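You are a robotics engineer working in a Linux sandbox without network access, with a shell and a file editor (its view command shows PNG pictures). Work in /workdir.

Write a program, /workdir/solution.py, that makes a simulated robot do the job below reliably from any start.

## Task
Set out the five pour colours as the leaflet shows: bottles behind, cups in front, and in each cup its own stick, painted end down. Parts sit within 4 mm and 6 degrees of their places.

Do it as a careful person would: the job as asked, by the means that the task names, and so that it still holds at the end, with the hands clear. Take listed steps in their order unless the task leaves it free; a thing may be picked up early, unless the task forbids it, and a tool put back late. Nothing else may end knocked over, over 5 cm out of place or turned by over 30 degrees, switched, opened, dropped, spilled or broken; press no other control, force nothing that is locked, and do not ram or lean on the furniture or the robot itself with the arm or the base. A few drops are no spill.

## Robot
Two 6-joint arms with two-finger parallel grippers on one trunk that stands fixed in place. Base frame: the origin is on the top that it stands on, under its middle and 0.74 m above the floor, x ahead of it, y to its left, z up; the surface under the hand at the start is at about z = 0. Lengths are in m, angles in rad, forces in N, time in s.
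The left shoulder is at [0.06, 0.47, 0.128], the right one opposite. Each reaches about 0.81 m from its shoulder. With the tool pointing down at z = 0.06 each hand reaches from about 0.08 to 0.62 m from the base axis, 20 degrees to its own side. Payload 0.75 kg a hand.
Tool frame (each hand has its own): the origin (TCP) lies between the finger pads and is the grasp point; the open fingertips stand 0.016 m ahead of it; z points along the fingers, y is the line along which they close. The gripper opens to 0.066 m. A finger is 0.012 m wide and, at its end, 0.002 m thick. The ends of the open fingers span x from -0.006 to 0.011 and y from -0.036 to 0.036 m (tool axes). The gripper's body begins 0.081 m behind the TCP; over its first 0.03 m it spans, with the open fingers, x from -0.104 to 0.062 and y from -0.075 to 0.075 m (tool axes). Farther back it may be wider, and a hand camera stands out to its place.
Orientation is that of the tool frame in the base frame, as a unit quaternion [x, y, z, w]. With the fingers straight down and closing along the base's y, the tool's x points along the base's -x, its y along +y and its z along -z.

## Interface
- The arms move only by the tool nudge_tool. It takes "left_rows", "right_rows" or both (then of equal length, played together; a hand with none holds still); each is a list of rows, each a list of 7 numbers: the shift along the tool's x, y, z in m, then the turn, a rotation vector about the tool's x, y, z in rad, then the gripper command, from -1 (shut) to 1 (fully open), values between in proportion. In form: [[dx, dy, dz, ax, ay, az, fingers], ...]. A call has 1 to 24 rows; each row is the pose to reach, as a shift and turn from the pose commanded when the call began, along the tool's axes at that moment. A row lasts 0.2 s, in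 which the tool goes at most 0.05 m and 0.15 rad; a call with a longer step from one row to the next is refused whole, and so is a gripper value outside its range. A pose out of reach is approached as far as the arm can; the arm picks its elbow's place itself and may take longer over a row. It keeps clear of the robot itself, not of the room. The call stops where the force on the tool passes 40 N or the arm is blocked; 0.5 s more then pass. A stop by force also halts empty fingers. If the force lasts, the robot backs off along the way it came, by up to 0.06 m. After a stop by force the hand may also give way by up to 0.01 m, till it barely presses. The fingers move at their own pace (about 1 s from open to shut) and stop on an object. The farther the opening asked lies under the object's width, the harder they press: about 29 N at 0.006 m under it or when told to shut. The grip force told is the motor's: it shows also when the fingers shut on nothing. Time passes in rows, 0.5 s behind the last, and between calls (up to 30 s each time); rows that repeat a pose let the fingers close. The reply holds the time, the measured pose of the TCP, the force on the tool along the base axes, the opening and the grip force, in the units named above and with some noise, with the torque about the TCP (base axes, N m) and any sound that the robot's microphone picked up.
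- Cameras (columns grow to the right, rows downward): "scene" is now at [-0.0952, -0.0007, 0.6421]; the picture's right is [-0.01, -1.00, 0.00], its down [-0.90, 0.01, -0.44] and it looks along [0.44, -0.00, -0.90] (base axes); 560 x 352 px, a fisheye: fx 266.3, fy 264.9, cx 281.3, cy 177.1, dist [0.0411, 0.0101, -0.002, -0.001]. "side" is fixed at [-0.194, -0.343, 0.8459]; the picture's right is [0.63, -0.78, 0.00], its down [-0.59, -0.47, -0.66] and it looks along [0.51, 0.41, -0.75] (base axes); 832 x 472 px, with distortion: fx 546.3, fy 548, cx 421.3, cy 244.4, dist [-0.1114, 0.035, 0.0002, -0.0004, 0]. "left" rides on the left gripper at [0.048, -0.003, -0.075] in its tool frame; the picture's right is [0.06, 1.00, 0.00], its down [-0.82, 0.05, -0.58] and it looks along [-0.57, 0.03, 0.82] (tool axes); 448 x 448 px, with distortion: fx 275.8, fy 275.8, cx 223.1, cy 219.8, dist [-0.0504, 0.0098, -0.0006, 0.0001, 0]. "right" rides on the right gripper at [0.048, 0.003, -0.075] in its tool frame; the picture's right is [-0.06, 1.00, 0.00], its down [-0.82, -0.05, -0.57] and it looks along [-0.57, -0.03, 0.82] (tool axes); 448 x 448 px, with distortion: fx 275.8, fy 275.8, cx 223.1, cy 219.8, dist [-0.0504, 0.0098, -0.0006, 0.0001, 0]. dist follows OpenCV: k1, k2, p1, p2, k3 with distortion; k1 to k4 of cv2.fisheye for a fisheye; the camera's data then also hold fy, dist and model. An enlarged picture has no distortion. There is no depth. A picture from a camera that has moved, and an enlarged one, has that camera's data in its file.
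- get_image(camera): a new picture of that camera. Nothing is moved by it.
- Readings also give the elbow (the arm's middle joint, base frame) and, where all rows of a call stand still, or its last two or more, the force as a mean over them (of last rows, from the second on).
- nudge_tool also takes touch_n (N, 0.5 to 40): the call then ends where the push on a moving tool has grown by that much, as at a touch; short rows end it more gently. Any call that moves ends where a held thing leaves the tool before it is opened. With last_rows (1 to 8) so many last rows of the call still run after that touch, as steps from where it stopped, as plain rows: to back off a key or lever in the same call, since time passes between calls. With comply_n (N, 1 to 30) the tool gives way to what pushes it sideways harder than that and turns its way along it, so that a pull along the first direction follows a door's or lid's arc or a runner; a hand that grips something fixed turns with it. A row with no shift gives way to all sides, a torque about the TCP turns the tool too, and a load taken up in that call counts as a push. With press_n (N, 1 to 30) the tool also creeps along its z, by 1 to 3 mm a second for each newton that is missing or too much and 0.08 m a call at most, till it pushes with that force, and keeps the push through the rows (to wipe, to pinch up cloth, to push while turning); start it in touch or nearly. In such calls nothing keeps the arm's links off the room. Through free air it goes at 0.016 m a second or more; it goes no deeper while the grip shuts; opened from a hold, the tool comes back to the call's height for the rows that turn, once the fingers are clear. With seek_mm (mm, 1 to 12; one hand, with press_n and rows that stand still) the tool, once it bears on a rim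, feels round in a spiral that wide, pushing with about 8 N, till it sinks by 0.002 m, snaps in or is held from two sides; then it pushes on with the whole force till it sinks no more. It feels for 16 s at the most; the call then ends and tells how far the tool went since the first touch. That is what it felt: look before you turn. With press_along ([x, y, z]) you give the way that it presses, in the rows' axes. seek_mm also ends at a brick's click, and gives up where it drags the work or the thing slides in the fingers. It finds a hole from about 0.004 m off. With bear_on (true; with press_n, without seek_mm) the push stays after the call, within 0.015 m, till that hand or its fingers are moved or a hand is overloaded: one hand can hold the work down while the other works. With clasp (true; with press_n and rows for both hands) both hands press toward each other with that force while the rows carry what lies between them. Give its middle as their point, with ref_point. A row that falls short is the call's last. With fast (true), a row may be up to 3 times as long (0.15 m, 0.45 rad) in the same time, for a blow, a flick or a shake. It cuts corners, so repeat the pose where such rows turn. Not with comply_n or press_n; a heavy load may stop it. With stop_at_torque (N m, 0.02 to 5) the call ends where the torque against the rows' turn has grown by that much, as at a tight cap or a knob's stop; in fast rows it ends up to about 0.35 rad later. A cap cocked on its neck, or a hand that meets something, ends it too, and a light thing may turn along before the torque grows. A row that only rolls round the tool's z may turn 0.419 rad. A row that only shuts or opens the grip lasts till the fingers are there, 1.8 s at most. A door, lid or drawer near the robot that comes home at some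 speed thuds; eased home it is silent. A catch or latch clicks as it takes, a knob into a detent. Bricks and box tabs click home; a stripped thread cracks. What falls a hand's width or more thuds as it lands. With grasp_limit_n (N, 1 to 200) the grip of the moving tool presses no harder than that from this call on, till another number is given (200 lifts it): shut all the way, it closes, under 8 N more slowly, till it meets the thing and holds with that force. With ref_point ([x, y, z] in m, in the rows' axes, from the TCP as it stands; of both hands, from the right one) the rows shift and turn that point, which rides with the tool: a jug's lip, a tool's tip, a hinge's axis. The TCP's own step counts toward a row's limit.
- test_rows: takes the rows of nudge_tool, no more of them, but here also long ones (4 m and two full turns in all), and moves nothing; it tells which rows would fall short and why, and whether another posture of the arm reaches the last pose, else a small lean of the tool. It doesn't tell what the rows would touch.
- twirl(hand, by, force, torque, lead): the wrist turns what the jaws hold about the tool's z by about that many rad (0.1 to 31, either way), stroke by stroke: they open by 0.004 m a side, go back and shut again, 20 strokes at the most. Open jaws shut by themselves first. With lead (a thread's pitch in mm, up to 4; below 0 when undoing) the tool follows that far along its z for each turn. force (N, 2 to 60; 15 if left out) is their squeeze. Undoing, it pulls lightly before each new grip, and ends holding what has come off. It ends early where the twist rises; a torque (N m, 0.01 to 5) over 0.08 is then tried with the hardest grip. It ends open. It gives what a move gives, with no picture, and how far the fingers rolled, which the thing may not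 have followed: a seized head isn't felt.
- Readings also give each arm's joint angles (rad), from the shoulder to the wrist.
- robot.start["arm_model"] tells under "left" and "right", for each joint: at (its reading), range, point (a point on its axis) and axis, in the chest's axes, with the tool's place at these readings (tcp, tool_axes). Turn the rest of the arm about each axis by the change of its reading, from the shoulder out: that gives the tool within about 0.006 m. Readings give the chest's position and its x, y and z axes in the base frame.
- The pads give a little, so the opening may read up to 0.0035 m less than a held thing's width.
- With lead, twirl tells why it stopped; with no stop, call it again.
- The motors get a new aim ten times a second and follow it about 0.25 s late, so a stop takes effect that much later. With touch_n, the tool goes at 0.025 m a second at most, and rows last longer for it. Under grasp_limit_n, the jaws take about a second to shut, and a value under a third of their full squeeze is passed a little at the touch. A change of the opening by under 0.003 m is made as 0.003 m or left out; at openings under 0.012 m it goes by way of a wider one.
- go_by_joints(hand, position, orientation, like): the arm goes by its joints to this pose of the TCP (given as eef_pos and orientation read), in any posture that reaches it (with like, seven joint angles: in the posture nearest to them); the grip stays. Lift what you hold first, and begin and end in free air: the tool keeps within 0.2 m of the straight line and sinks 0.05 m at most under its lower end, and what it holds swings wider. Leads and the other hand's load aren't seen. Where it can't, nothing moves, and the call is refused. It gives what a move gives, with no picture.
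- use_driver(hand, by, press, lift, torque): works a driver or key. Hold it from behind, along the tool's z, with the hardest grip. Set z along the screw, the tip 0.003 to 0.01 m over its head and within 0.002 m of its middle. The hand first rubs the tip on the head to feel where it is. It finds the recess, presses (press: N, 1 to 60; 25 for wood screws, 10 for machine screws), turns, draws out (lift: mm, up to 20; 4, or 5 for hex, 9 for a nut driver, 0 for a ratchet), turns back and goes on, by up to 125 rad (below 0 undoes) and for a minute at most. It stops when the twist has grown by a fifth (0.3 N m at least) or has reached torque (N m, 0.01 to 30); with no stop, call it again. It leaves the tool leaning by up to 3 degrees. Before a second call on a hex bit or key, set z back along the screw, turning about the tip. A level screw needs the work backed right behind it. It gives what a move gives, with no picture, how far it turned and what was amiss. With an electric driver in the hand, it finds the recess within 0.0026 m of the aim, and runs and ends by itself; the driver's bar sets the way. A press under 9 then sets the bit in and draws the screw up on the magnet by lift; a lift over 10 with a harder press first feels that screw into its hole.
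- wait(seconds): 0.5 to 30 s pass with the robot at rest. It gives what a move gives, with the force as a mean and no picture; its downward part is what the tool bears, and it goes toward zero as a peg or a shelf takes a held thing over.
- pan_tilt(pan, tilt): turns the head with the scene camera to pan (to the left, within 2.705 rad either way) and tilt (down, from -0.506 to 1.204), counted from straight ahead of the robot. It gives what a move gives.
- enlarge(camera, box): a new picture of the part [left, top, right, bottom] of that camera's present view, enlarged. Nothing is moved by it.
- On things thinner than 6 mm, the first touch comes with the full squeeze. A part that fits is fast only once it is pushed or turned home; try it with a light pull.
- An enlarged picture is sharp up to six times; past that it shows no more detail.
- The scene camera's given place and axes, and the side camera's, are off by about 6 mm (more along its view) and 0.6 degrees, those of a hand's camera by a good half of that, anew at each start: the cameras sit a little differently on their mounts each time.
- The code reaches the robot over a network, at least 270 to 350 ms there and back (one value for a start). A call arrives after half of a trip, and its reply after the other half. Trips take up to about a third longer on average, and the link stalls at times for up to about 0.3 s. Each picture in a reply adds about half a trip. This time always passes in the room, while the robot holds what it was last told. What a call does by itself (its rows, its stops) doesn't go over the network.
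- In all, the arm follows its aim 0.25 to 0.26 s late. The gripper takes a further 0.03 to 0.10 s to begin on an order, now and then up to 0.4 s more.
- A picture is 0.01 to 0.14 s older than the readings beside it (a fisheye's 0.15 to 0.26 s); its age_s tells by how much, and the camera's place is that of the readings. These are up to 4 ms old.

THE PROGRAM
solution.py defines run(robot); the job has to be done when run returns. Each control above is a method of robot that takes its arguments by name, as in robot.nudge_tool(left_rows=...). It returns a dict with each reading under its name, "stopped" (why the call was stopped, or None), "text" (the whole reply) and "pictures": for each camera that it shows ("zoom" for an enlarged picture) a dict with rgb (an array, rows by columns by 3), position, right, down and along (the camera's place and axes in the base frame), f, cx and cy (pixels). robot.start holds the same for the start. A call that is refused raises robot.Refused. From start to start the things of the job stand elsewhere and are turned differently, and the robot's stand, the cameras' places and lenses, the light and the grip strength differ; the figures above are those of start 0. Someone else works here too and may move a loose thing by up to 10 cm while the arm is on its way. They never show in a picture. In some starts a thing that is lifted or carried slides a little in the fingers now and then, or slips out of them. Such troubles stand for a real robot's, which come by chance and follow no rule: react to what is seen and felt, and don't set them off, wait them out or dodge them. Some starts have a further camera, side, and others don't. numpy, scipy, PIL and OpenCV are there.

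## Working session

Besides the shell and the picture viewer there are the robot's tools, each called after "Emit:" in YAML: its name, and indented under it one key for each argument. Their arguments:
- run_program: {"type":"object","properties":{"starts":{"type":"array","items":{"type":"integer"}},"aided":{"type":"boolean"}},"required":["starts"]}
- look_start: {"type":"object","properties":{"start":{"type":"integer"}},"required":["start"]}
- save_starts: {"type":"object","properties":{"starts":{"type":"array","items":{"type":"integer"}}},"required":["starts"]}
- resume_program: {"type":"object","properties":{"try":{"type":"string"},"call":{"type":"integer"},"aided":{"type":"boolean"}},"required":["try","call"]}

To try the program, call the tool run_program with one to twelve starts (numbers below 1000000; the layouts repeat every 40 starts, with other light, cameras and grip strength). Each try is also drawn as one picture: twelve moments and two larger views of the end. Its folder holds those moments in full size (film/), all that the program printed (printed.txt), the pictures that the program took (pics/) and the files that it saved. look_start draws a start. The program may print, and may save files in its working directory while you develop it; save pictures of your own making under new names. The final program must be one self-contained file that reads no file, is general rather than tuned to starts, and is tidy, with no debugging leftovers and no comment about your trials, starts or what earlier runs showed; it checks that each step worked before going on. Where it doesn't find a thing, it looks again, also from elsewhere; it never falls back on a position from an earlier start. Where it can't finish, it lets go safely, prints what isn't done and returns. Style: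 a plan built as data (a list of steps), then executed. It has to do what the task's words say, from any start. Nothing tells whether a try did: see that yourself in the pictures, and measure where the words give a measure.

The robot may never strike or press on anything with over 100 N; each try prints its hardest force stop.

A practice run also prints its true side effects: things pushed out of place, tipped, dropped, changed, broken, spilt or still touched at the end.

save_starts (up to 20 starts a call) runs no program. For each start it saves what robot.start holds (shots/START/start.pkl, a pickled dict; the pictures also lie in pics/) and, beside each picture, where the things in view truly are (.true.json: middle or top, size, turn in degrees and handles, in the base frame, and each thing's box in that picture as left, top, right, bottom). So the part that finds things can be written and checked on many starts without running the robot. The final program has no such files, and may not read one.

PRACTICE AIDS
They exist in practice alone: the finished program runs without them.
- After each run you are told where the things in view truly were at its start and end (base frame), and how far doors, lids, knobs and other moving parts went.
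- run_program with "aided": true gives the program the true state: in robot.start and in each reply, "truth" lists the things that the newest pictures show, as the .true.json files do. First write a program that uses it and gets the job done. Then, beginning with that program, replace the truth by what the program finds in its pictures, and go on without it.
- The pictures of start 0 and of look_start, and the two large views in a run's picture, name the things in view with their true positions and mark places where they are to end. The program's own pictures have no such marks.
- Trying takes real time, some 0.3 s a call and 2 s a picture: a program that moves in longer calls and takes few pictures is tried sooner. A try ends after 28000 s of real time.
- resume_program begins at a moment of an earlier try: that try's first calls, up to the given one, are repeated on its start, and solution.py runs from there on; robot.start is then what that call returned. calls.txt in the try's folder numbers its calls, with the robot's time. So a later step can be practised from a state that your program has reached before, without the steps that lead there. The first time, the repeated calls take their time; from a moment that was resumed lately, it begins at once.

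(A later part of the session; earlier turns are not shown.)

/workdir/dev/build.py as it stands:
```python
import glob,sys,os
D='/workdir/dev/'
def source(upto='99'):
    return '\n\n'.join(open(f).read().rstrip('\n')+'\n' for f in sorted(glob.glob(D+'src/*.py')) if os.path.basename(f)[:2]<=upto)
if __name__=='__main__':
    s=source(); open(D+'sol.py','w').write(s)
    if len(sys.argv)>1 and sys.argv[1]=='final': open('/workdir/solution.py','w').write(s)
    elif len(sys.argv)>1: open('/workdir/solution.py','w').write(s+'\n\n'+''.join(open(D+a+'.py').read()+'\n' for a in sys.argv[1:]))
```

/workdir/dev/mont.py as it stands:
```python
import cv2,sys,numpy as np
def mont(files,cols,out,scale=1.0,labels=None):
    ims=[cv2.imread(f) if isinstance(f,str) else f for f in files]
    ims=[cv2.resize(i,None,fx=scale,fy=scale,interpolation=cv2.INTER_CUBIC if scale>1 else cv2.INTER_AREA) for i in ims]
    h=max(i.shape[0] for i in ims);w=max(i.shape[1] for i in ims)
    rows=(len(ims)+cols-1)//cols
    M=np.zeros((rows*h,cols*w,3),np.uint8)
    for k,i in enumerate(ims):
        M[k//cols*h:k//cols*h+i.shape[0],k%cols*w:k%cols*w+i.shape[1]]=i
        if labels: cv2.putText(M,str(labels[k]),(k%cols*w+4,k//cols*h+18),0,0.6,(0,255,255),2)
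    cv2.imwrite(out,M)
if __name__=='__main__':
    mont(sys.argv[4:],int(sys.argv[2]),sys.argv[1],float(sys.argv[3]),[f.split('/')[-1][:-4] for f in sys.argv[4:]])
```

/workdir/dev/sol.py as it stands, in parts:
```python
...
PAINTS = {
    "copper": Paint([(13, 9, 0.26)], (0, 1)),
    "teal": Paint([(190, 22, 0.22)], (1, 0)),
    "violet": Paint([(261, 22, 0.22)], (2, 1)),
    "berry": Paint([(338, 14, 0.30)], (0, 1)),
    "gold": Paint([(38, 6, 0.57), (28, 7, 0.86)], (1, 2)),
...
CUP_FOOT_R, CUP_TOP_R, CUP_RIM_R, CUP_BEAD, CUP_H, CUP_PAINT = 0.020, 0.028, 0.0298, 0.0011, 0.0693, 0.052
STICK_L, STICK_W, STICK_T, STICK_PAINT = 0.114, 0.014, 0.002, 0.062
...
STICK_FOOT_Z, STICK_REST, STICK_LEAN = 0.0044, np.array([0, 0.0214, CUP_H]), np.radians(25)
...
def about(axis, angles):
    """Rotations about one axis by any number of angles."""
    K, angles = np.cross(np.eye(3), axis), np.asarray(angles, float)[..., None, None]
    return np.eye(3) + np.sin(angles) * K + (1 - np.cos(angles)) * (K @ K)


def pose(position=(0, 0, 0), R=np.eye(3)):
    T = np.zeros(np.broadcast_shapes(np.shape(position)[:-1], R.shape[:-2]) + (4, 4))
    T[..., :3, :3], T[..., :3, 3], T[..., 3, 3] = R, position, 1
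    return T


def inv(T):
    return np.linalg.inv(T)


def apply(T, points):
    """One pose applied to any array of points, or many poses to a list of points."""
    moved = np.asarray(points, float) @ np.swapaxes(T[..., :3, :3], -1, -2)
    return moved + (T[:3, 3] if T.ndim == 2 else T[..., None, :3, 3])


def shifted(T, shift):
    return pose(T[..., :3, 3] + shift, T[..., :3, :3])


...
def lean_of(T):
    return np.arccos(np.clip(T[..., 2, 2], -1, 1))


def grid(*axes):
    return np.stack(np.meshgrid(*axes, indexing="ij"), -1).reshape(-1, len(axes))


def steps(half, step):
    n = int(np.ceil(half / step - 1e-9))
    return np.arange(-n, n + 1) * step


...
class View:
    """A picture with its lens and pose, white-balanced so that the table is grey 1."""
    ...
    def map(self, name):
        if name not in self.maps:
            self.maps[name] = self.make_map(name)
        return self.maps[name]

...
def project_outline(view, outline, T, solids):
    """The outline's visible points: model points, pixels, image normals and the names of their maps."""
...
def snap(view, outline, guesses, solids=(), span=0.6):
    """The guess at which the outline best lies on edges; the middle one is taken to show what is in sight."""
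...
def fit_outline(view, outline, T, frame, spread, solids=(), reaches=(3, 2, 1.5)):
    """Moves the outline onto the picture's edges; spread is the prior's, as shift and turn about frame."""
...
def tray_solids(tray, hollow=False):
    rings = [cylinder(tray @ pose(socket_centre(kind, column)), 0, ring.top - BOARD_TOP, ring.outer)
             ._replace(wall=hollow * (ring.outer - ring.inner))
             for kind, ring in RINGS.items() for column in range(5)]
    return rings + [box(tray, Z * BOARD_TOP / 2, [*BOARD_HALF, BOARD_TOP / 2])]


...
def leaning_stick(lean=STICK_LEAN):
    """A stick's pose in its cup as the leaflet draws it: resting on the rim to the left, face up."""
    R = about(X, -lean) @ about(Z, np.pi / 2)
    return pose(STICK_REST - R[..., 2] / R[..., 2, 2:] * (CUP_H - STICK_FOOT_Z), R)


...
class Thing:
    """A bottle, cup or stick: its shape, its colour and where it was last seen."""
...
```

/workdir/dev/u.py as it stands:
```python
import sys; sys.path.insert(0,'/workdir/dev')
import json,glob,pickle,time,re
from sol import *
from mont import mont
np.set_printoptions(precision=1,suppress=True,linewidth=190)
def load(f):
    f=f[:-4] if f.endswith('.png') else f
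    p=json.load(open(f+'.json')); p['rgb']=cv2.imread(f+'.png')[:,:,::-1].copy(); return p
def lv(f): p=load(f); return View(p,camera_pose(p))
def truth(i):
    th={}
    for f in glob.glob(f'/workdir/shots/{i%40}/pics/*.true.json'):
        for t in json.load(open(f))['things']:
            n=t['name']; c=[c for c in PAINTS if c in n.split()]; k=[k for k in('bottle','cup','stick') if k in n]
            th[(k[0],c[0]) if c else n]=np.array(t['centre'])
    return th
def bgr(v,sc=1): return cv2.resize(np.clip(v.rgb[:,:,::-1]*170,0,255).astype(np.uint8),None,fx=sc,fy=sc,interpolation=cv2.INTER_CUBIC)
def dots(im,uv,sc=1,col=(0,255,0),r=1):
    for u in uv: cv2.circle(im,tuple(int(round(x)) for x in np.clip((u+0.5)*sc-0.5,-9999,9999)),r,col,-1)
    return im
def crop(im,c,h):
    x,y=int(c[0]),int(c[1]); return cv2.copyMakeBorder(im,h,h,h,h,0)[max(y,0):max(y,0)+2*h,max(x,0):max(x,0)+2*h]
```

Emit:
run_program:
  starts: [113,117,118,119,121,122,103,106]
  aided: true

```text
start 113: the program ran to its end; ended at 1714 s after 775 calls; force stops 0; side effects: none; picture: runs/033_start113/film.png
truly, at the start (base frame, m): sealed copper bottle middle [0.272, -0.248, 0.052], turned 122.0 degrees; copper class cup middle [0.41, 0.411, 0.035], turned -59.0 degrees; copper tipped stick middle [0.455, -0.132, 0.063], turned -90.0 degrees; sealed teal bottle middle [0.438, -0.311, 0.052], turned -118.0 degrees; teal class cup middle [0.464, 0.529, 0.035], turned -65.0 degrees; teal tipped stick middle [0.455, -0.012, 0.063], turned -90.0 degrees; sealed violet bottle middle [0.399, -0.211, 0.052], turned -69.0 degrees; violet class cup middle [0.507, 0.191, 0.035], turned 64.0 degrees; violet tipped stick middle [0.455, -0.172, 0.063], turned -90.0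 degrees; sealed berry bottle middle [0.226, -0.17, 0.052], turned 25.0 degrees; berry class cup middle [0.227, 0.387, 0.035], turned 133.0 degrees; berry tipped stick middle [0.455, -0.048, 0.063], turned -90.0 degrees; sealed gold bottle middle [0.387, -0.138, 0.052], turned 5.0 degrees; gold class cup middle [0.261, 0.506, 0.035], turned -163.0 degrees; gold tipped stick middle [0.455, -0.092, 0.063], turned -90.0 degrees; kitchen roll middle [0.72, 0.65, 0.115], turned -70.0 degrees
truly, at the end (base frame, m): sealed copper bottle middle [0.333, 0.26, 0.064], turned 112.0 degrees; copper class cup middle [0.26, 0.259, 0.047], turned -100.0 degrees; copper tipped stick middle [0.262, 0.272, 0.066], turned -9.0 degrees; sealed teal bottle middle [0.332, 0.18, 0.064], turned -108.0 degrees; teal class cup middle [0.261, 0.178, 0.047], turned -126.0 degrees; teal tipped stick middle [0.259, 0.191, 0.066], turned 8.0 degrees; sealed violet bottle middle [0.332, 0.101, 0.064], turned -8.0 degrees; violet class cup middle [0.26, 0.099, 0.047], turned 44.0 degrees; violet tipped stick middle [0.258, 0.117, 0.069], turned 4.0 degrees; sealed berry bottle middle [0.333, 0.021, 0.064], turned 8.0 degrees; berry class cup middle [0.259, 0.021, 0.047], turned 101.0 degrees; berry tipped stick middle [0.258, 0.035, 0.067], turned 7.0 degrees; sealed gold bottle middle [0.332, -0.06, 0.064], turned 45.0 degrees; gold class cup middle [0.26, -0.062, 0.047], turned 150.0 degrees; gold tipped stick middle [0.259, -0.048, 0.066], turned -1.0 degrees
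gold stick: the gold stick has shifted in the hand
gold stick: the right arm stopped: stopped in row 8 (right hand): the held thing left the tool; the commanded pose is now the measured one

start 117: the program ran to its end; ended at 1409 s after 673 calls; force stops 0; side effects: none; picture: runs/033_start117/film.png
truly, at the start (base frame, m): sealed copper bottle middle [0.207, -0.164, 0.052], turned -134.0 degrees; copper class cup middle [0.466, 0.426, 0.035], turned 0.0 degrees; copper tipped stick middle [0.455, -0.083, 0.063], turned -90.0 degrees; sealed teal bottle middle [0.423, -0.248, 0.052], turned 140.0 degrees; teal class cup middle [0.398, 0.512, 0.035], turned 33.0 degrees; teal tipped stick middle [0.455, 0.037, 0.063], turned -90.0 degrees; sealed violet bottle middle [0.355, -0.087, 0.052], turned -79.0 degrees; violet class cup middle [0.442, 0.349, 0.035], turned 79.0 degrees; violet tipped stick middle [0.455, -0.123, 0.063], turned -90.0 degrees; sealed berry bottle middle [0.146, -0.143, 0.052], turned -102.0 degrees; berry class cup middle [0.216, 0.437, 0.035], turned 113.0 degrees; berry tipped stick middle [0.455, 0.002, 0.063], turned -90.0 degrees; sealed gold bottle middle [0.308, -0.218, 0.052], turned 135.0 degrees; gold class cup middle [0.198, 0.568, 0.035], turned -161.0 degrees; gold tipped stick middle [0.455, -0.043, 0.063], turned -90.0 degrees; kitchen roll middle [0.72, 0.7, 0.115], turned -70.0 degrees
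truly, at the end (base frame, m): sealed copper bottle middle [0.333, 0.31, 0.064], turned -114.0 degrees; copper class cup middle [0.26, 0.31, 0.047], turned -40.0 degrees; copper tipped stick middle [0.263, 0.325, 0.068], turned 171.0 degrees; sealed teal bottle middle [0.333, 0.23, 0.064], turned 153.0 degrees; teal class cup middle [0.261, 0.229, 0.047], turned -26.0 degrees; teal tipped stick middle [0.261, 0.245, 0.068], turned -1.0 degrees; sealed violet bottle middle [0.333, 0.15, 0.064], turned -69.0 degrees; violet class cup middle [0.261, 0.148, 0.047], turned -13.0 degrees; violet tipped stick middle [0.261, 0.163, 0.067], turned 0.0 degrees; sealed berry bottle middle [0.332, 0.069, 0.064], turned -51.0 degrees; berry class cup middle [0.26, 0.069, 0.047], turned -137.0 degrees; berry tipped stick middle [0.258, 0.083, 0.067], turned -171.0 degrees; sealed gold bottle middle [0.332, -0.011, 0.064], turned 144.0 degrees; gold class cup middle [0.259, -0.009, 0.047], turned 138.0 degrees; gold tipped stick middle [0.257, 0.007, 0.068], turned 5.0 degrees

start 118: the program ran to its end; ended at 1490 s after 700 calls; force stops 0; side effects: none; picture: runs/033_start118/film.png
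truly, at the start (base frame, m): sealed copper bottle middle [0.147, -0.235, 0.052], turned -98.0 degrees; copper class cup middle [0.449, 0.45, 0.035], turned -85.0 degrees; copper tipped stick middle [0.455, -0.083, 0.063], turned -90.0 degrees; sealed teal bottle middle [0.536, -0.184, 0.052], turned -30.0 degrees; teal class cup middle [0.426, 0.547, 0.035], turned 157.0 degrees; teal tipped stick middle [0.455, 0.037, 0.063], turned -90.0 degrees; sealed violet bottle middle [0.397, -0.074, 0.052], turned 92.0 degrees; violet class cup middle [0.443, 0.243, 0.035], turned 86.0 degrees; violet tipped stick middle [0.455, -0.123, 0.063], turned -90.0 degrees; sealed berry bottle middle [0.386, -0.169, 0.052], turned 156.0 degrees; berry class cup middle [0.26, 0.418, 0.035], turned -135.0 degrees; berry tipped stick middle [0.455, 0.002, 0.063], turned -90.0 degrees; sealed gold bottle middle [0.307, -0.25, 0.052], turned -87.0 degrees; gold class cup middle [0.204, 0.561, 0.035], turned -158.0 degrees; gold tipped stick middle [0.455, -0.043, 0.063], turned -90.0 degrees; colours leaflet middle [0.659, 0.3, 0.133], turned -79.0 degrees
truly, at the end (base frame, m): sealed copper bottle middle [0.333, 0.31, 0.064], turned -118.0 degrees; copper class cup middle [0.261, 0.309, 0.047], turned -135.0 degrees; copper tipped stick middle [0.259, 0.326, 0.069], turned 7.0 degrees; sealed teal bottle middle [0.333, 0.23, 0.064], turned 70.0 degrees; teal class cup middle [0.261, 0.23, 0.047], turned 117.0 degrees; teal tipped stick middle [0.263, 0.246, 0.069], turned -11.0 degrees; sealed violet bottle middle [0.333, 0.151, 0.064], turned 82.0 degrees; violet class cup middle [0.26, 0.148, 0.047], turned 66.0 degrees; violet tipped stick middle [0.263, 0.163, 0.067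], turned -7.0 degrees; sealed berry bottle middle [0.333, 0.07, 0.064], turned -164.0 degrees; berry class cup middle [0.259, 0.069, 0.047], turned -175.0 degrees; berry tipped stick middle [0.256, 0.086, 0.069], turned 8.0 degrees; sealed gold bottle middle [0.331, -0.01, 0.064], turned -67.0 degrees; gold class cup middle [0.26, -0.011, 0.047], turned 142.0 degrees; gold tipped stick middle [0.26, 0.006, 0.069], turned -2.0 degrees

start 119: the program ran to its end; ended at 1567 s after 728 calls; force stops 0; side effects: none; picture: runs/033_start119/film.png
truly, at the start (base frame, m): sealed copper bottle middle [0.214, -0.216, 0.052], turned -91.0 degrees; copper class cup middle [0.431, 0.408, 0.035], turned 114.0 degrees; copper tipped stick middle [0.455, -0.082, 0.063], turned -90.0 degrees; sealed teal bottle middle [0.449, -0.261, 0.052], turned 35.0 degrees; teal class cup middle [0.521, 0.48, 0.035], turned -13.0 degrees; teal tipped stick middle [0.455, 0.038, 0.063], turned -90.0 degrees; sealed violet bottle middle [0.355, -0.182, 0.052], turned -5.0 degrees; violet class cup middle [0.473, 0.289, 0.035], turned 88.0 degrees; violet tipped stick middle [0.455, -0.122, 0.063], turned -90.0 degrees; sealed berry bottle middle [0.335, -0.122, 0.052], turned -49.0 degrees; berry class cup middle [0.316, 0.43, 0.035], turned 127.0 degrees; berry tipped stick middle [0.455, 0.002, 0.063], turned -90.0 degrees; sealed gold bottle middle [0.259, -0.146, 0.052], turned -114.0 degrees; gold class cup middle [0.279, 0.524, 0.035], turned 163.0 degrees; gold tipped stick middle [0.455, -0.042, 0.063], turned -90.0 degrees; colours leaflet middle [0.652, 0.175, 0.133], turned -100.0 degrees
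truly, at the end (base frame, m): sealed copper bottle middle [0.333, 0.31, 0.064], turned -101.0 degrees; copper class cup middle [0.26, 0.31, 0.047], turned 73.0 degrees; copper tipped stick middle [0.261, 0.328, 0.07], turned -6.0 degrees; sealed teal bottle middle [0.333, 0.23, 0.064], turned 44.0 degrees; teal class cup middle [0.261, 0.228, 0.047], turned -63.0 degrees; teal tipped stick middle [0.263, 0.244, 0.068], turned -6.0 degrees; sealed violet bottle middle [0.332, 0.151, 0.064], turned -45.0 degrees; violet class cup middle [0.26, 0.148, 0.047], turned 59.0 degrees; violet tipped stick middle [0.261, 0.161, 0.066], turned -7.0 degrees; sealed berry bottle middle [0.332, 0.071, 0.064], turned -129.0 degrees; berry class cup middle [0.261, 0.07, 0.047], turned 100.0 degrees; berry tipped stick middle [0.26, 0.088, 0.07], turned 6.0 degrees; sealed gold bottle middle [0.332, -0.01, 0.064], turned -113.0 degrees; gold class cup middle [0.262, -0.011, 0.047], turned 102.0 degrees; gold tipped stick middle [0.259, 0.007, 0.07], turned 11.0 degrees
gold cup: the berry cup is not where it was

start 121: the program ran to its end; ended at 1561 s after 699 calls; force stops 0; side effects: none; picture: runs/033_start121/film.png
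truly, at the start (base frame, m): sealed copper bottle middle [0.264, -0.217, 0.052], turned 6.0 degrees; copper class cup middle [0.437, 0.434, 0.035], turned -104.0 degrees; copper tipped stick middle [0.455, -0.083, 0.063], turned -90.0 degrees; sealed teal bottle middle [0.473, -0.218, 0.052], turned 146.0 degrees; teal class cup middle [0.389, 0.533, 0.035], turned -6.0 degrees; teal tipped stick middle [0.455, 0.037, 0.063], turned -90.0 degrees; sealed violet bottle middle [0.337, -0.125, 0.052], turned -88.0 degrees; violet class cup middle [0.448, 0.236, 0.035], turned 35.0 degrees; violet tipped stick middle [0.455, -0.123, 0.063], turned -90.0 degrees; sealed berry bottle middle [0.207, -0.165, 0.052], turned -105.0 degrees; berry class cup middle [0.247, 0.443, 0.035], turned 142.0 degrees; berry tipped stick middle [0.455, 0.002, 0.063], turned -90.0 degrees; sealed gold bottle middle [0.328, -0.184, 0.052], turned 168.0 degrees; gold class cup middle [0.258, 0.589, 0.035], turned -79.0 degrees; gold tipped stick middle [0.455, -0.043, 0.063], turned -90.0 degrees; kitchen roll middle [0.72, 0.7, 0.115], turned -70.0 degrees
truly, at the end (base frame, m): sealed copper bottle middle [0.332, 0.311, 0.064], turned 6.0 degrees; copper class cup middle [0.26, 0.31, 0.047], turned -145.0 degrees; copper tipped stick middle [0.261, 0.325, 0.068], turned -7.0 degrees; sealed teal bottle middle [0.333, 0.23, 0.064], turned 156.0 degrees; teal class cup middle [0.259, 0.231, 0.047], turned -66.0 degrees; teal tipped stick middle [0.262, 0.247, 0.069], turned 170.0 degrees; sealed violet bottle middle [0.332, 0.15, 0.064], turned -58.0 degrees; violet class cup middle [0.26, 0.151, 0.047], turned 15.0 degrees; violet tipped stick middle [0.26, 0.168, 0.069], turned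 -5.0 degrees; sealed berry bottle middle [0.332, 0.069, 0.064], turned -56.0 degrees; berry class cup middle [0.26, 0.069, 0.047], turned 101.0 degrees; berry tipped stick middle [0.262, 0.082, 0.066], turned -8.0 degrees; sealed gold bottle middle [0.333, -0.01, 0.064], turned 178.0 degrees; gold class cup middle [0.26, -0.011, 0.047], turned -139.0 degrees; gold tipped stick middle [0.261, 0.004, 0.067], turned -3.0 degrees

start 122: the program ran to its end; ended at 1533 s after 711 calls; force stops 0; side effects: none; picture: runs/033_start122/film.png
truly, at the start (base frame, m): sealed copper bottle middle [0.203, -0.34, 0.052], turned 21.0 degrees; copper class cup middle [0.418, 0.33, 0.035], turned -74.0 degrees; copper tipped stick middle [0.455, -0.183, 0.063], turned -90.0 degrees; sealed teal bottle middle [0.527, -0.343, 0.052], turned 82.0 degrees; teal class cup middle [0.368, 0.487, 0.035], turned 11.0 degrees; teal tipped stick middle [0.455, -0.063, 0.063], turned -90.0 degrees; sealed violet bottle middle [0.359, -0.224, 0.052], turned -71.0 degrees; violet class cup middle [0.469, 0.201, 0.035], turned 164.0 degrees; violet tipped stick middle [0.455, -0.223, 0.063], turned -90.0 degrees; sealed berry bottle middle [0.204, -0.224, 0.052], turned -75.0 degrees; berry class cup middle [0.194, 0.311, 0.035], turned 41.0 degrees; berry tipped stick middle [0.455, -0.098, 0.063], turned -90.0 degrees; sealed gold bottle middle [0.32, -0.315, 0.052], turned -111.0 degrees; gold class cup middle [0.223, 0.455, 0.035], turned 176.0 degrees; gold tipped stick middle [0.455, -0.143, 0.063], turned -90.0 degrees; colours leaflet middle [0.643, 0.237, 0.133], turned -88.0 degrees
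truly, at the end (base frame, m): sealed copper bottle middle [0.333, 0.209, 0.064], turned 11.0 degrees; copper class cup middle [0.26, 0.209, 0.047], turned -105.0 degrees; copper tipped stick middle [0.264, 0.222, 0.066], turned 170.0 degrees; sealed teal bottle middle [0.332, 0.131, 0.064], turned 102.0 degrees; teal class cup middle [0.261, 0.129, 0.047], turned -39.0 degrees; teal tipped stick middle [0.264, 0.141, 0.066], turned -13.0 degrees; sealed violet bottle middle [0.332, 0.05, 0.064], turned -52.0 degrees; violet class cup middle [0.26, 0.049, 0.047], turned 154.0 degrees; violet tipped stick middle [0.264, 0.067, 0.07], turned 171.0 degrees; sealed berry bottle middle [0.333, -0.03, 0.064], turned -75.0 degrees; berry class cup middle [0.26, -0.031, 0.047], turned 41.0 degrees; berry tipped stick middle [0.263, -0.016, 0.068], turned -5.0 degrees; sealed gold bottle middle [0.332, -0.11, 0.064], turned -91.0 degrees; gold class cup middle [0.26, -0.112, 0.047], turned -85.0 degrees; gold tipped stick middle [0.257, -0.095, 0.069], turned -172.0 degrees

start 103: the program ran to its end; ended at 1550 s after 720 calls; force stops 0; side effects: none; picture: runs/033_start103/film.png
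truly, at the start (base frame, m): sealed copper bottle middle [0.169, -0.247, 0.052], turned -130.0 degrees; copper class cup middle [0.521, 0.322, 0.035], turned -84.0 degrees; copper tipped stick middle [0.455, -0.183, 0.063], turned -90.0 degrees; sealed teal bottle middle [0.498, -0.291, 0.052], turned -39.0 degrees; teal class cup middle [0.516, 0.466, 0.035], turned -119.0 degrees; teal tipped stick middle [0.455, -0.063, 0.063], turned -90.0 degrees; sealed violet bottle middle [0.365, -0.204, 0.052], turned -94.0 degrees; violet class cup middle [0.435, 0.279, 0.035], turned -30.0 degrees; violet tipped stick middle [0.455, -0.223, 0.063], turned -90.0 degrees; sealed berry bottle middle [0.246, -0.228, 0.052], turned 12.0 degrees; berry class cup middle [0.259, 0.356, 0.035], turned 113.0 degrees; berry tipped stick middle [0.455, -0.098, 0.063], turned -90.0 degrees; sealed gold bottle middle [0.267, -0.31, 0.052], turned -72.0 degrees; gold class cup middle [0.367, 0.423, 0.035], turned -158.0 degrees; gold tipped stick middle [0.455, -0.143, 0.063], turned -90.0 degrees; kitchen roll middle [0.72, 0.6, 0.115], turned -70.0 degrees
truly, at the end (base frame, m): sealed copper bottle middle [0.333, 0.209, 0.064], turned -159.0 degrees; copper class cup middle [0.26, 0.209, 0.047], turned -114.0 degrees; copper tipped stick middle [0.257, 0.225, 0.069], turned 10.0 degrees; sealed teal bottle middle [0.333, 0.13, 0.064], turned -19.0 degrees; teal class cup middle [0.259, 0.129, 0.047], turned -170.0 degrees; teal tipped stick middle [0.259, 0.143, 0.067], turned 2.0 degrees; sealed violet bottle middle [0.331, 0.05, 0.064], turned -74.0 degrees; violet class cup middle [0.26, 0.049, 0.047], turned -50.0 degrees; violet tipped stick middle [0.257, 0.063,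 0.067], turned 13.0 degrees; sealed berry bottle middle [0.333, -0.029, 0.064], turned 12.0 degrees; berry class cup middle [0.26, -0.03, 0.047], turned 93.0 degrees; berry tipped stick middle [0.263, -0.013, 0.069], turned -7.0 degrees; sealed gold bottle middle [0.332, -0.11, 0.064], turned -64.0 degrees; gold class cup middle [0.261, -0.112, 0.047], turned 161.0 degrees; gold tipped stick middle [0.262, -0.095, 0.069], turned 178.0 degrees

start 106: the program ran to its end; ended at 1432 s after 679 calls; force stops 0; side effects: none; picture: runs/033_start106/film.png
truly, at the start (base frame, m): sealed copper bottle middle [0.179, -0.198, 0.052], turned -135.0 degrees; copper class cup middle [0.483, 0.379, 0.035], turned -85.0 degrees; copper tipped stick middle [0.455, -0.133, 0.063], turned -90.0 degrees; sealed teal bottle middle [0.491, -0.232, 0.052], turned -91.0 degrees; teal class cup middle [0.386, 0.49, 0.035], turned -11.0 degrees; teal tipped stick middle [0.455, -0.013, 0.063], turned -90.0 degrees; sealed violet bottle middle [0.352, -0.194, 0.052], turned -99.0 degrees; violet class cup middle [0.457, 0.216, 0.035], turned 11.0 degrees; violet tipped stick middle [0.455, -0.173, 0.063], turned -90.0 degrees; sealed berry bottle middle [0.183, -0.107, 0.052], turned -51.0 degrees; berry class cup middle [0.192, 0.362, 0.035], turned 85.0 degrees; berry tipped stick middle [0.455, -0.048, 0.063], turned -90.0 degrees; sealed gold bottle middle [0.226, -0.304, 0.052], turned 15.0 degrees; gold class cup middle [0.295, 0.356, 0.035], turned -174.0 degrees; gold tipped stick middle [0.455, -0.093, 0.063], turned -90.0 degrees; kitchen roll middle [0.72, 0.65, 0.115], turned -70.0 degrees
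truly, at the end (base frame, m): sealed copper bottle middle [0.333, 0.26, 0.064], turned -125.0 degrees; copper class cup middle [0.261, 0.259, 0.047], turned -125.0 degrees; copper tipped stick middle [0.26, 0.272, 0.066], turned 9.0 degrees; sealed teal bottle middle [0.333, 0.181, 0.064], turned -41.0 degrees; teal class cup middle [0.261, 0.178, 0.047], turned -61.0 degrees; teal tipped stick middle [0.261, 0.191, 0.065], turned 3.0 degrees; sealed violet bottle middle [0.331, 0.101, 0.064], turned -79.0 degrees; violet class cup middle [0.26, 0.1, 0.047], turned -9.0 degrees; violet tipped stick middle [0.261, 0.117, 0.068], turned 176.0 degrees; sealed berry bottle middle [0.333, 0.02, 0.064], turned -31.0 degrees; berry class cup middle [0.26, 0.02, 0.047], turned 54.0 degrees; berry tipped stick middle [0.26, 0.036, 0.069], turned 6.0 degrees; sealed gold bottle middle [0.332, -0.06, 0.064], turned 25.0 degrees; gold class cup middle [0.261, -0.062, 0.047], turned 176.0 degrees; gold tipped stick middle [0.264, -0.048, 0.066], turned 173.0 degrees
```

```bash
cd /workdir/dev; ls ../runs/033_*/exp6.pkl; cat > tv0.py <<'E'
from u import *
D=[]
for f in sorted(glob.glob('/workdir/runs/033_*/exp6.pkl')):
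    for r in pickle.load(open(f,'rb')): r['run']=f.split('/')[-2]; D.append(r)
pickle.dump(D,open('tv.pkl','wb'))
print(len(D)); r=D[0]
for v in r['views']:
    p=v['picture']; print(v['near'],v['zoom'],v['side'],np.shape(p['rgb']),p['f'],p['cx'],p['cy'],p.get('model'),np.round(p['along'],3).tolist(),(v['T'][:3,3]-r['cup'][:3,3])*1e3)
ims=[]
for r in D[::7][:12]:
    for v in r['views'][1::2]:
        ims.append(cv2.resize(np.asarray(v['picture']['rgb'])[:,:,::-1],(260,260)))
while len(ims)%6: ims.append(0*ims[0])
cv2.imwrite('m.png',np.vstack([np.hstack(ims[i:i+6]) for i in range(0,len(ims),6)]))
for r in D[:15]: print(r['c'],r['views'][0]['side'],(r['views'][0]['T'][:3,3]-r['cup'][:3,3])*1e3,len(r['views']))
E
python3 tv0.py
```

```text
../runs/033_start103/exp6.pkl
../runs/033_start106/exp6.pkl
../runs/033_start113/exp6.pkl
../runs/033_start117/exp6.pkl
../runs/033_start118/exp6.pkl
../runs/033_start119/exp6.pkl
../runs/033_start121/exp6.pkl
../runs/033_start122/exp6.pkl
120
0 0 left (448, 448, 3) 275.8 223.1 219.8 radial [0.459, -0.477, -0.75] [-66.2  79.9 345.9]
0 1 left (448, 448, 3) 941.9 234.9 573.5 None [0.459, -0.477, -0.75] [-66.2  79.9 345.9]
1 0 left (448, 448, 3) 275.8 223.1 219.8 radial [0.459, -0.478, -0.749] [-48.4  58.5 271.3]
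1 1 left (448, 448, 3) 682.8 229.3 479.7 None [0.459, -0.478, -0.749] [-48.4  58.5 271.3]
copper left [-66.2  79.9 345.9] 4
teal left [-56.7  87.9 343.5] 4
violet left [-48.5  92.8 343.8] 4
berry right [-48.5 -90.5 340.6] 4
gold right [-54.9 -85.1 341. ] 4
copper left [-66.9  80.6 344.9] 4
teal left [-55.8  88.1 345.5] 4
violet left [-49.6  91.7 345.7] 4
berry right [-50.2 -90.7 339.9] 4
gold right [-53.2 -86.2 340.3] 4
copper left [-66.7  80.5 344.5] 4
teal left [-56.3  89.4 343.7] 4
violet left [-48.9  91.1 344.1] 4
berry right [-49.7 -92.2 339.6] 4
gold right [-55.6 -85.  341.7] 4
```

View /workdir/dev/m.png

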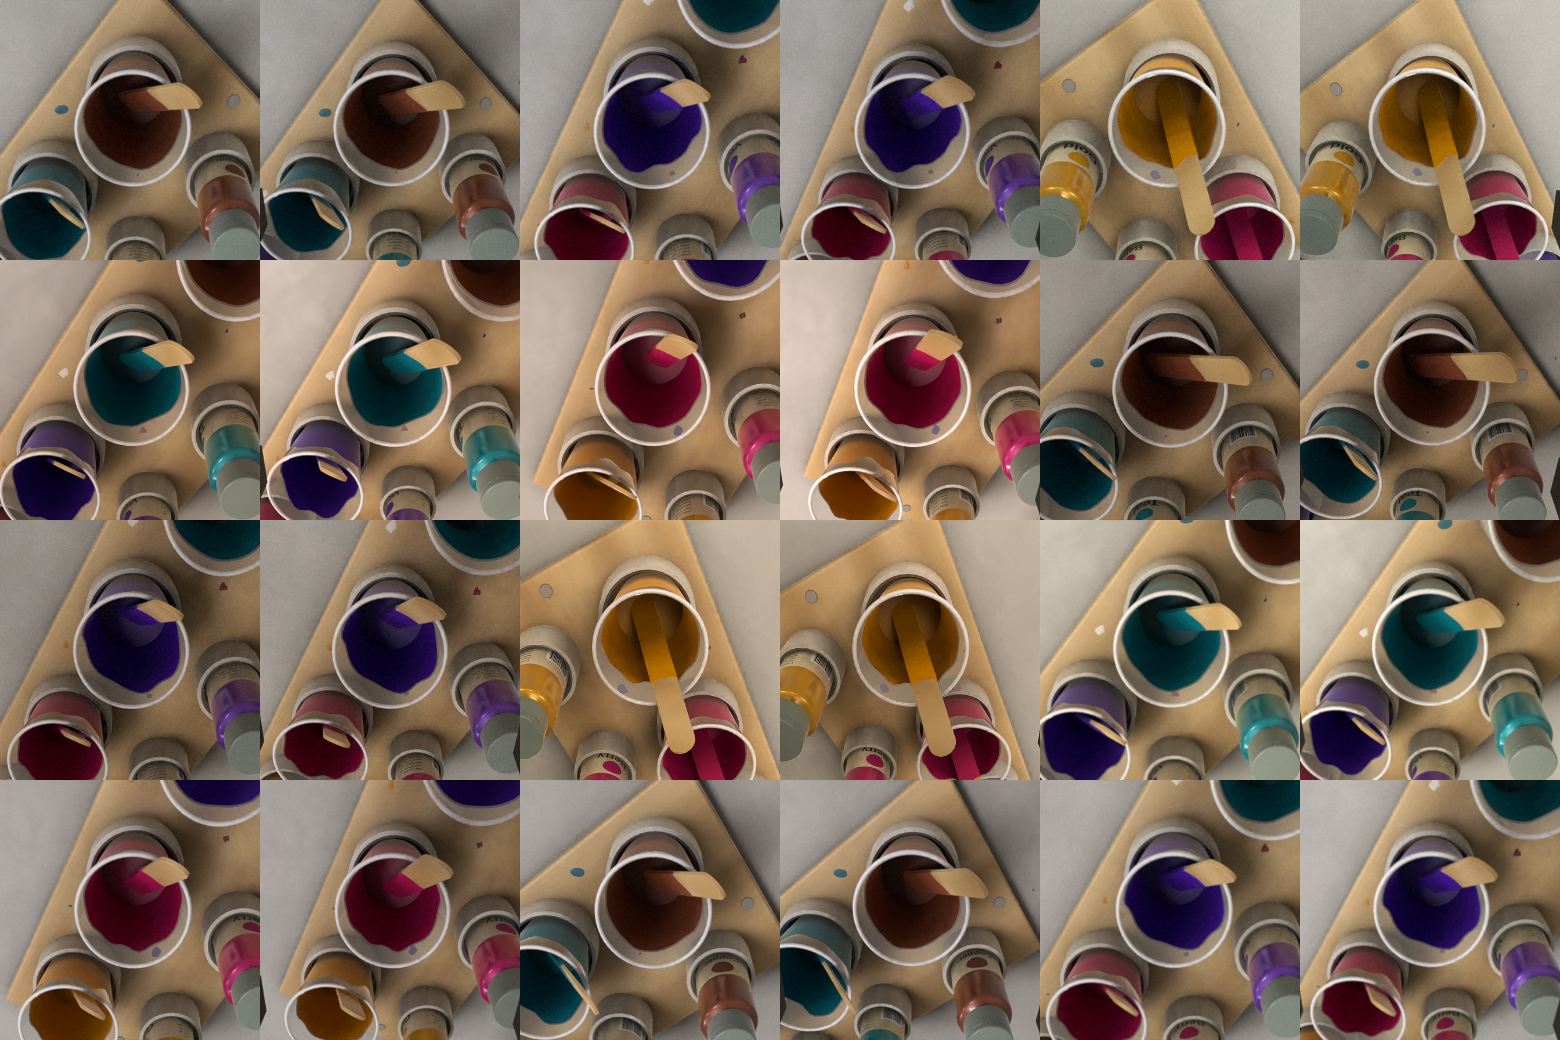

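```bash
cd /workdir/dev; python3 build.py; cat > tv1.py <<'E'
from u import *
from multiprocessing import Pool
D=pickle.load(open('tv.pkl','rb'))
def resting(heading,aside,lean):
    return pose(R=about(Z, heading)) @ pose(STICK_REST, about(Y, aside)) @ pose(-STICK_REST) @ leaning_stick(lean)
def az_of(L):
    p=L[:3,3]+L[:3,2]*(CUP_H-L[2,3])/L[2,2]
    return np.degrees(np.arctan2(-p[0],p[1]))
def one(r):
    t=r['truth']['stick',r['c']]; yaw=(t['yaw']+90)%180-90; rows=[]
    for v in r['views']:
        view=View(v['picture'],v['T'],v['white']); tray=r['tray']
        cup=Thing('cup',r['c']); cup.T=r['cup']; stick=Thing('stick',r['c'])
        T=snap(view,cup.outline,shifted(cup.T,grid(steps(.004,.0005),steps(.004,.0005),[0])),tray_solids(tray),1)
        rim=fit_outline(view,cup.outline,T,T,[0.002]*2+[0.0003]+[0.001]*3,tray_solids(tray))
        foot=pose(apply(rim.T,Z*CUP_H)-Z*CUP_H,tray[:3,:3]); solids=[]
        G=grid(steps(0.27,0.015),steps(0.06,0.015),STICK_LEAN+steps(0.16,0.01))
        T=snap(view,stick.outline,foot@resting(*G.T),solids,1)
        f=fit_outline(view,stick.outline,T,T,[0.002]*3+[0.02,0.02,0.1],solids)
        fr=foot@pose([0,-0.009,0.083])
        g=fit_outline(view,stick.outline,T,fr,[0.0005,0.0002,0.0002,0.03,0.03,0.05],solids)
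        row=[v['side']=='left',v['near'],v['zoom'],list(PAINTS).index(r['c']),yaw,t['tilt'],rim.share*10,f.share*10]
        for x in (T,f.T,g.T): row+=[az_of(inv(foot)@x)-yaw,np.degrees(lean_of(x))-t['tilt']]
        rows.append(row)
        im=bgr(view,1); dots(im,project_outline(view,stick.outline,g.T,solids)[1]); dots(im,project_outline(view,cup.outline,rim.T,tray_solids(tray))[1],col=(0,0,255))
        if v['zoom']: cv2.imwrite('/tmp/tv_%s_%d_%s_%d.png'%(r['run'][-3:],r['n'],r['c'],v['near']),im)
    return rows
if __name__=='__main__':
    E=np.array(sum(Pool(4).map(one,D),[])); np.save('tv1.npy',E)
    for left in (1,0):
        for near in (0,1):
            for zoom in (0,1):
                e=E[(E[:,0]==left)&(E[:,1]==near)&(E[:,2]==zoom)]
                print(left,near,zoom,len(e),'mean',e[:,6:].mean(0),'sd',e[:,8:].std(0),'max',abs(e[:,8:]).max(0),'min share',e[:,6:8].min(0))
E
time python3 tv1.py; nproc
```

```text
1 0 0 90 mean [ 4.9  9.1  3.  -0.6  1.9 -0.1  2.  -0.2] sd [2.5 1.6 3.1 1.6 2.2 1.7] max [11.   9.  20.6  9.8  7.2 10.3] min share [3.5 3.1]
1 0 1 90 mean [ 7.2  8.3  2.2 -0.3  2.4 -0.2  2.3 -0.2] sd [3.1 1.1 3.1 1.1 3.1 1.1] max [23.6  3.8 23.   4.3 22.4  4.1] min share [6.  4.2]
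1 1 0 90 mean [ 8.1  9.4  1.1 -0.1  0.1  0.1  0.2  0.1] sd [1.6 0.7 1.5 0.4 1.5 0.4] max [5.  1.6 3.8 1.  4.6 1. ] min share [7.1 7.6]
1 1 1 90 mean [ 7.3  8.2  1.7 -0.3  1.4 -0.1  1.8 -0.2] sd [1.4 1.  1.9 0.9 1.5 0.9] max [4.9 2.9 6.3 2.9 4.9 3.2] min share [6.4 5.7]
0 0 0 30 mean [ 5.   9.1  0.5 -0.8  1.7 -1.1  0.5 -0.7] sd [1.6 2.9 2.2 2.6 1.7 2.3] max [4.2 7.1 6.2 7.5 4.4 6.5] min share [4.4 7.6]
0 0 1 30 mean [ 7.9  8.7 -0.4 -0.5  0.6 -0.8 -0.5 -0.2] sd [1.6 1.1 1.8 1.3 1.6 1.2] max [4.2 3.1 5.2 4.4 3.5 3.8] min share [7.2 7.7]
0 1 0 30 mean [ 7.4  9.1 -0.2 -0.5  0.8 -0.9 -0.5 -0.4] sd [1.6 1.1 2.2 1.4 1.6 1.2] max [3.3 3.7 6.8 5.9 3.7 5. ] min share [6.3 8.1]
0 1 1 30 mean [ 8.   8.8 -0.3 -0.1  0.6 -0.6 -0.5  0.1] sd [1.7 1.7 2.  1.5 1.6 1.6] max [4.2 8.2 6.2 6.3 3.6 7.9] min share [7.2 6.9]
2
real	1m7.748s
user	1m51.891s
sys	0m8.384s
```

```bash
cd /workdir/dev; cat > tv2.py <<'E'
from tv1 import *
def one(r):
    t=r['truth']['stick',r['c']]; tc=r['truth']['cup',r['c']]; yaw=(t['yaw']+90)%180-90; rows=[]
    for v in r['views'][1:]:
        view=View(v['picture'],v['T'],v['white']); tray=r['tray']
        cup=Thing('cup',r['c']); cup.T=r['cup']; stick=Thing('stick',r['c'])
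        T=snap(view,cup.outline,shifted(cup.T,grid(steps(.004,.0005),steps(.004,.0005),[0])),tray_solids(tray),1)
        rim=fit_outline(view,cup.outline,T,T,[0.002]*2+[0.0003]+[0.001]*3,tray_solids(tray))
        foot=pose(apply(rim.T,Z*CUP_H)-Z*CUP_H,tray[:3,:3]); solids=[]
        G=grid(steps(0.27,0.015),steps(0.06,0.015),STICK_LEAN+steps(0.16,0.01))
        T=snap(view,stick.outline,foot@resting(*G.T),solids,1)
        f=fit_outline(view,stick.outline,T,T,[0.002]*3+[0.02,0.02,0.1],solids)
        g=fit_outline(view,stick.outline,T,foot@pose([0,-0.009,0.083]),[0.0005,0.0002,0.0002,0.03,0.03,0.05],solids)
        rows.append(dict(run=r['run'],n=r['n'],left=v['side']=='left',near=v['near'],zoom=v['zoom'],c=r['c'],yaw=yaw,tilt=t['tilt'],d=np.array(t['centre'])-tc['centre'],T=[inv(foot)@x for x in (T,f.T,g.T)]))
    return rows
if __name__=='__main__':
    pickle.dump(sum(Pool(2).map(one,D),[]),open('tv2.pkl','wb'))
E
python3 tv2.py; cat > tv3.py <<'E'
from tv1 import *
R=pickle.load(open('tv2.pkl','rb')); np.set_printoptions(precision=2)
def feats(L):
    return [az_of(L), np.degrees(np.arctan2(-L[0,0],L[1,0])), np.degrees(np.arctan2(-L[1,1],-L[0,1])), np.degrees(np.arctan2(-L[0,2],L[1,2])), np.degrees(np.arcsin(L[2,1]))]
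for left in (1,0):
  for near,zoom in ((0,1),(1,0),(1,1)):
    rr=[r for r in R if r['left']==left and r['near']==near and r['zoom']==zoom]
    for k in (0,2):
        F=np.array([feats(r['T'][k]) for r in rr]); y=np.array([r['yaw'] for r in rr]); e=F[:,:4]-y[:,None]
        A=np.c_[F[:,0],F[:,4],np.ones(len(y))]; w=np.linalg.lstsq(A,y,rcond=None)[0]
        mid=np.array([apply(r['T'][k],Z*STICK_L/2)[:2]-r['d'][:2] for r in rr])*1e3
        print(left,near,zoom,k,'mean',e.mean(0),'mad',1.48*np.median(abs(e-np.median(e,0)),0),'roll sd %.1f'%F[:,4].std(),'w',w,'res %.2f'%(A@w-y).std(),'mid',mid.mean(0),mid.std(0))
E
python3 tv3.py; python3 - <<'E'
import cv2,glob,numpy as np
f=sorted(glob.glob('/tmp/tv_*_1.png'))[3::10][:12]
ims=[cv2.imread(x)[24:424,24:424] for x in f]
cv2.imwrite('/workdir/dev/m.png',np.vstack([np.hstack(ims[i:i+4]) for i in (0,4,8)]))
E
```

```text
1 0 1 0 mean [2.18 2.11 2.18 3.01] mad [1.38 2.31 1.38 3.54] roll sd 1.8 w [ 0.82  0.19 -1.74] res 2.84 mid [-0.84 -0.68] [1.02 0.64]
1 0 1 2 mean [2.27 0.43 0.73 2.36] mad [1.76 1.25 0.96 3.43] roll sd 1.6 w [ 0.81  0.28 -1.65] res 2.86 mid [-0.95 -0.74] [1.03 0.59]
1 1 0 0 mean [1.1  0.95 1.1  1.63] mad [1.5  1.95 1.5  2.82] roll sd 1.6 w [ 1.04 -0.54 -1.3 ] res 1.29 mid [-0.49 -0.65] [0.58 0.57]
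1 1 0 2 mean [ 0.23 -0.72 -0.41  0.68] mad [1.37 1.34 0.96 3.  ] roll sd 1.4 w [ 1.03 -0.42 -0.48] res 1.36 mid [-0.27 -0.21] [0.47 0.45]
1 1 1 0 mean [1.66 1.57 1.66 2.17] mad [1.47 1.98 1.47 2.93] roll sd 1.6 w [ 0.99 -0.37 -1.74] res 1.28 mid [-0.67 -0.65] [0.54 0.63]
1 1 1 2 mean [1.77 0.31 0.55 1.63] mad [1.61 1.3  1.19 2.94] roll sd 1.4 w [ 1.01 -0.36 -1.97] res 1.41 mid [-0.77 -0.73] [0.61 0.59]
0 0 1 0 mean [-0.36 -0.97 -0.36  2.4 ] mad [1.38 1.82 1.38 3.23] roll sd 1.9 w [ 0.9  -0.44 -0.3 ] res 1.06 mid [-0.13 -0.75] [0.46 0.65]
0 0 1 2 mean [-0.52 -1.06 -0.34  2.77] mad [1.11 1.58 0.88 2.94] roll sd 1.8 w [ 0.9  -0.44 -0.25] res 1.12 mid [-0.03 -0.48] [0.45 0.54]
0 1 0 0 mean [-0.22 -0.77 -0.22  2.42] mad [1.38 2.06 1.38 3.34] roll sd 2.0 w [ 0.88 -0.39 -0.35] res 1.05 mid [-0.21 -0.8 ] [0.48 0.67]
0 1 0 2 mean [-0.5  -1.13 -0.41  2.9 ] mad [1.58 1.79 1.   3.5 ] roll sd 2.0 w [ 0.91 -0.46 -0.31] res 1.12 mid [-0.04 -0.54] [0.47 0.61]
0 1 1 0 mean [-0.34 -0.96 -0.34  2.36] mad [1.36 1.75 1.36 2.95] roll sd 1.9 w [ 0.9  -0.5  -0.41] res 1.10 mid [-0.15 -1.01] [0.44 1.01]
0 1 1 2 mean [-0.46 -0.99 -0.29  2.6 ] mad [1.23 1.7  0.9  2.81] roll sd 1.7 w [ 0.91 -0.49 -0.34] res 1.07 mid [-0.07 -0.77] [0.44 1.02]
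```

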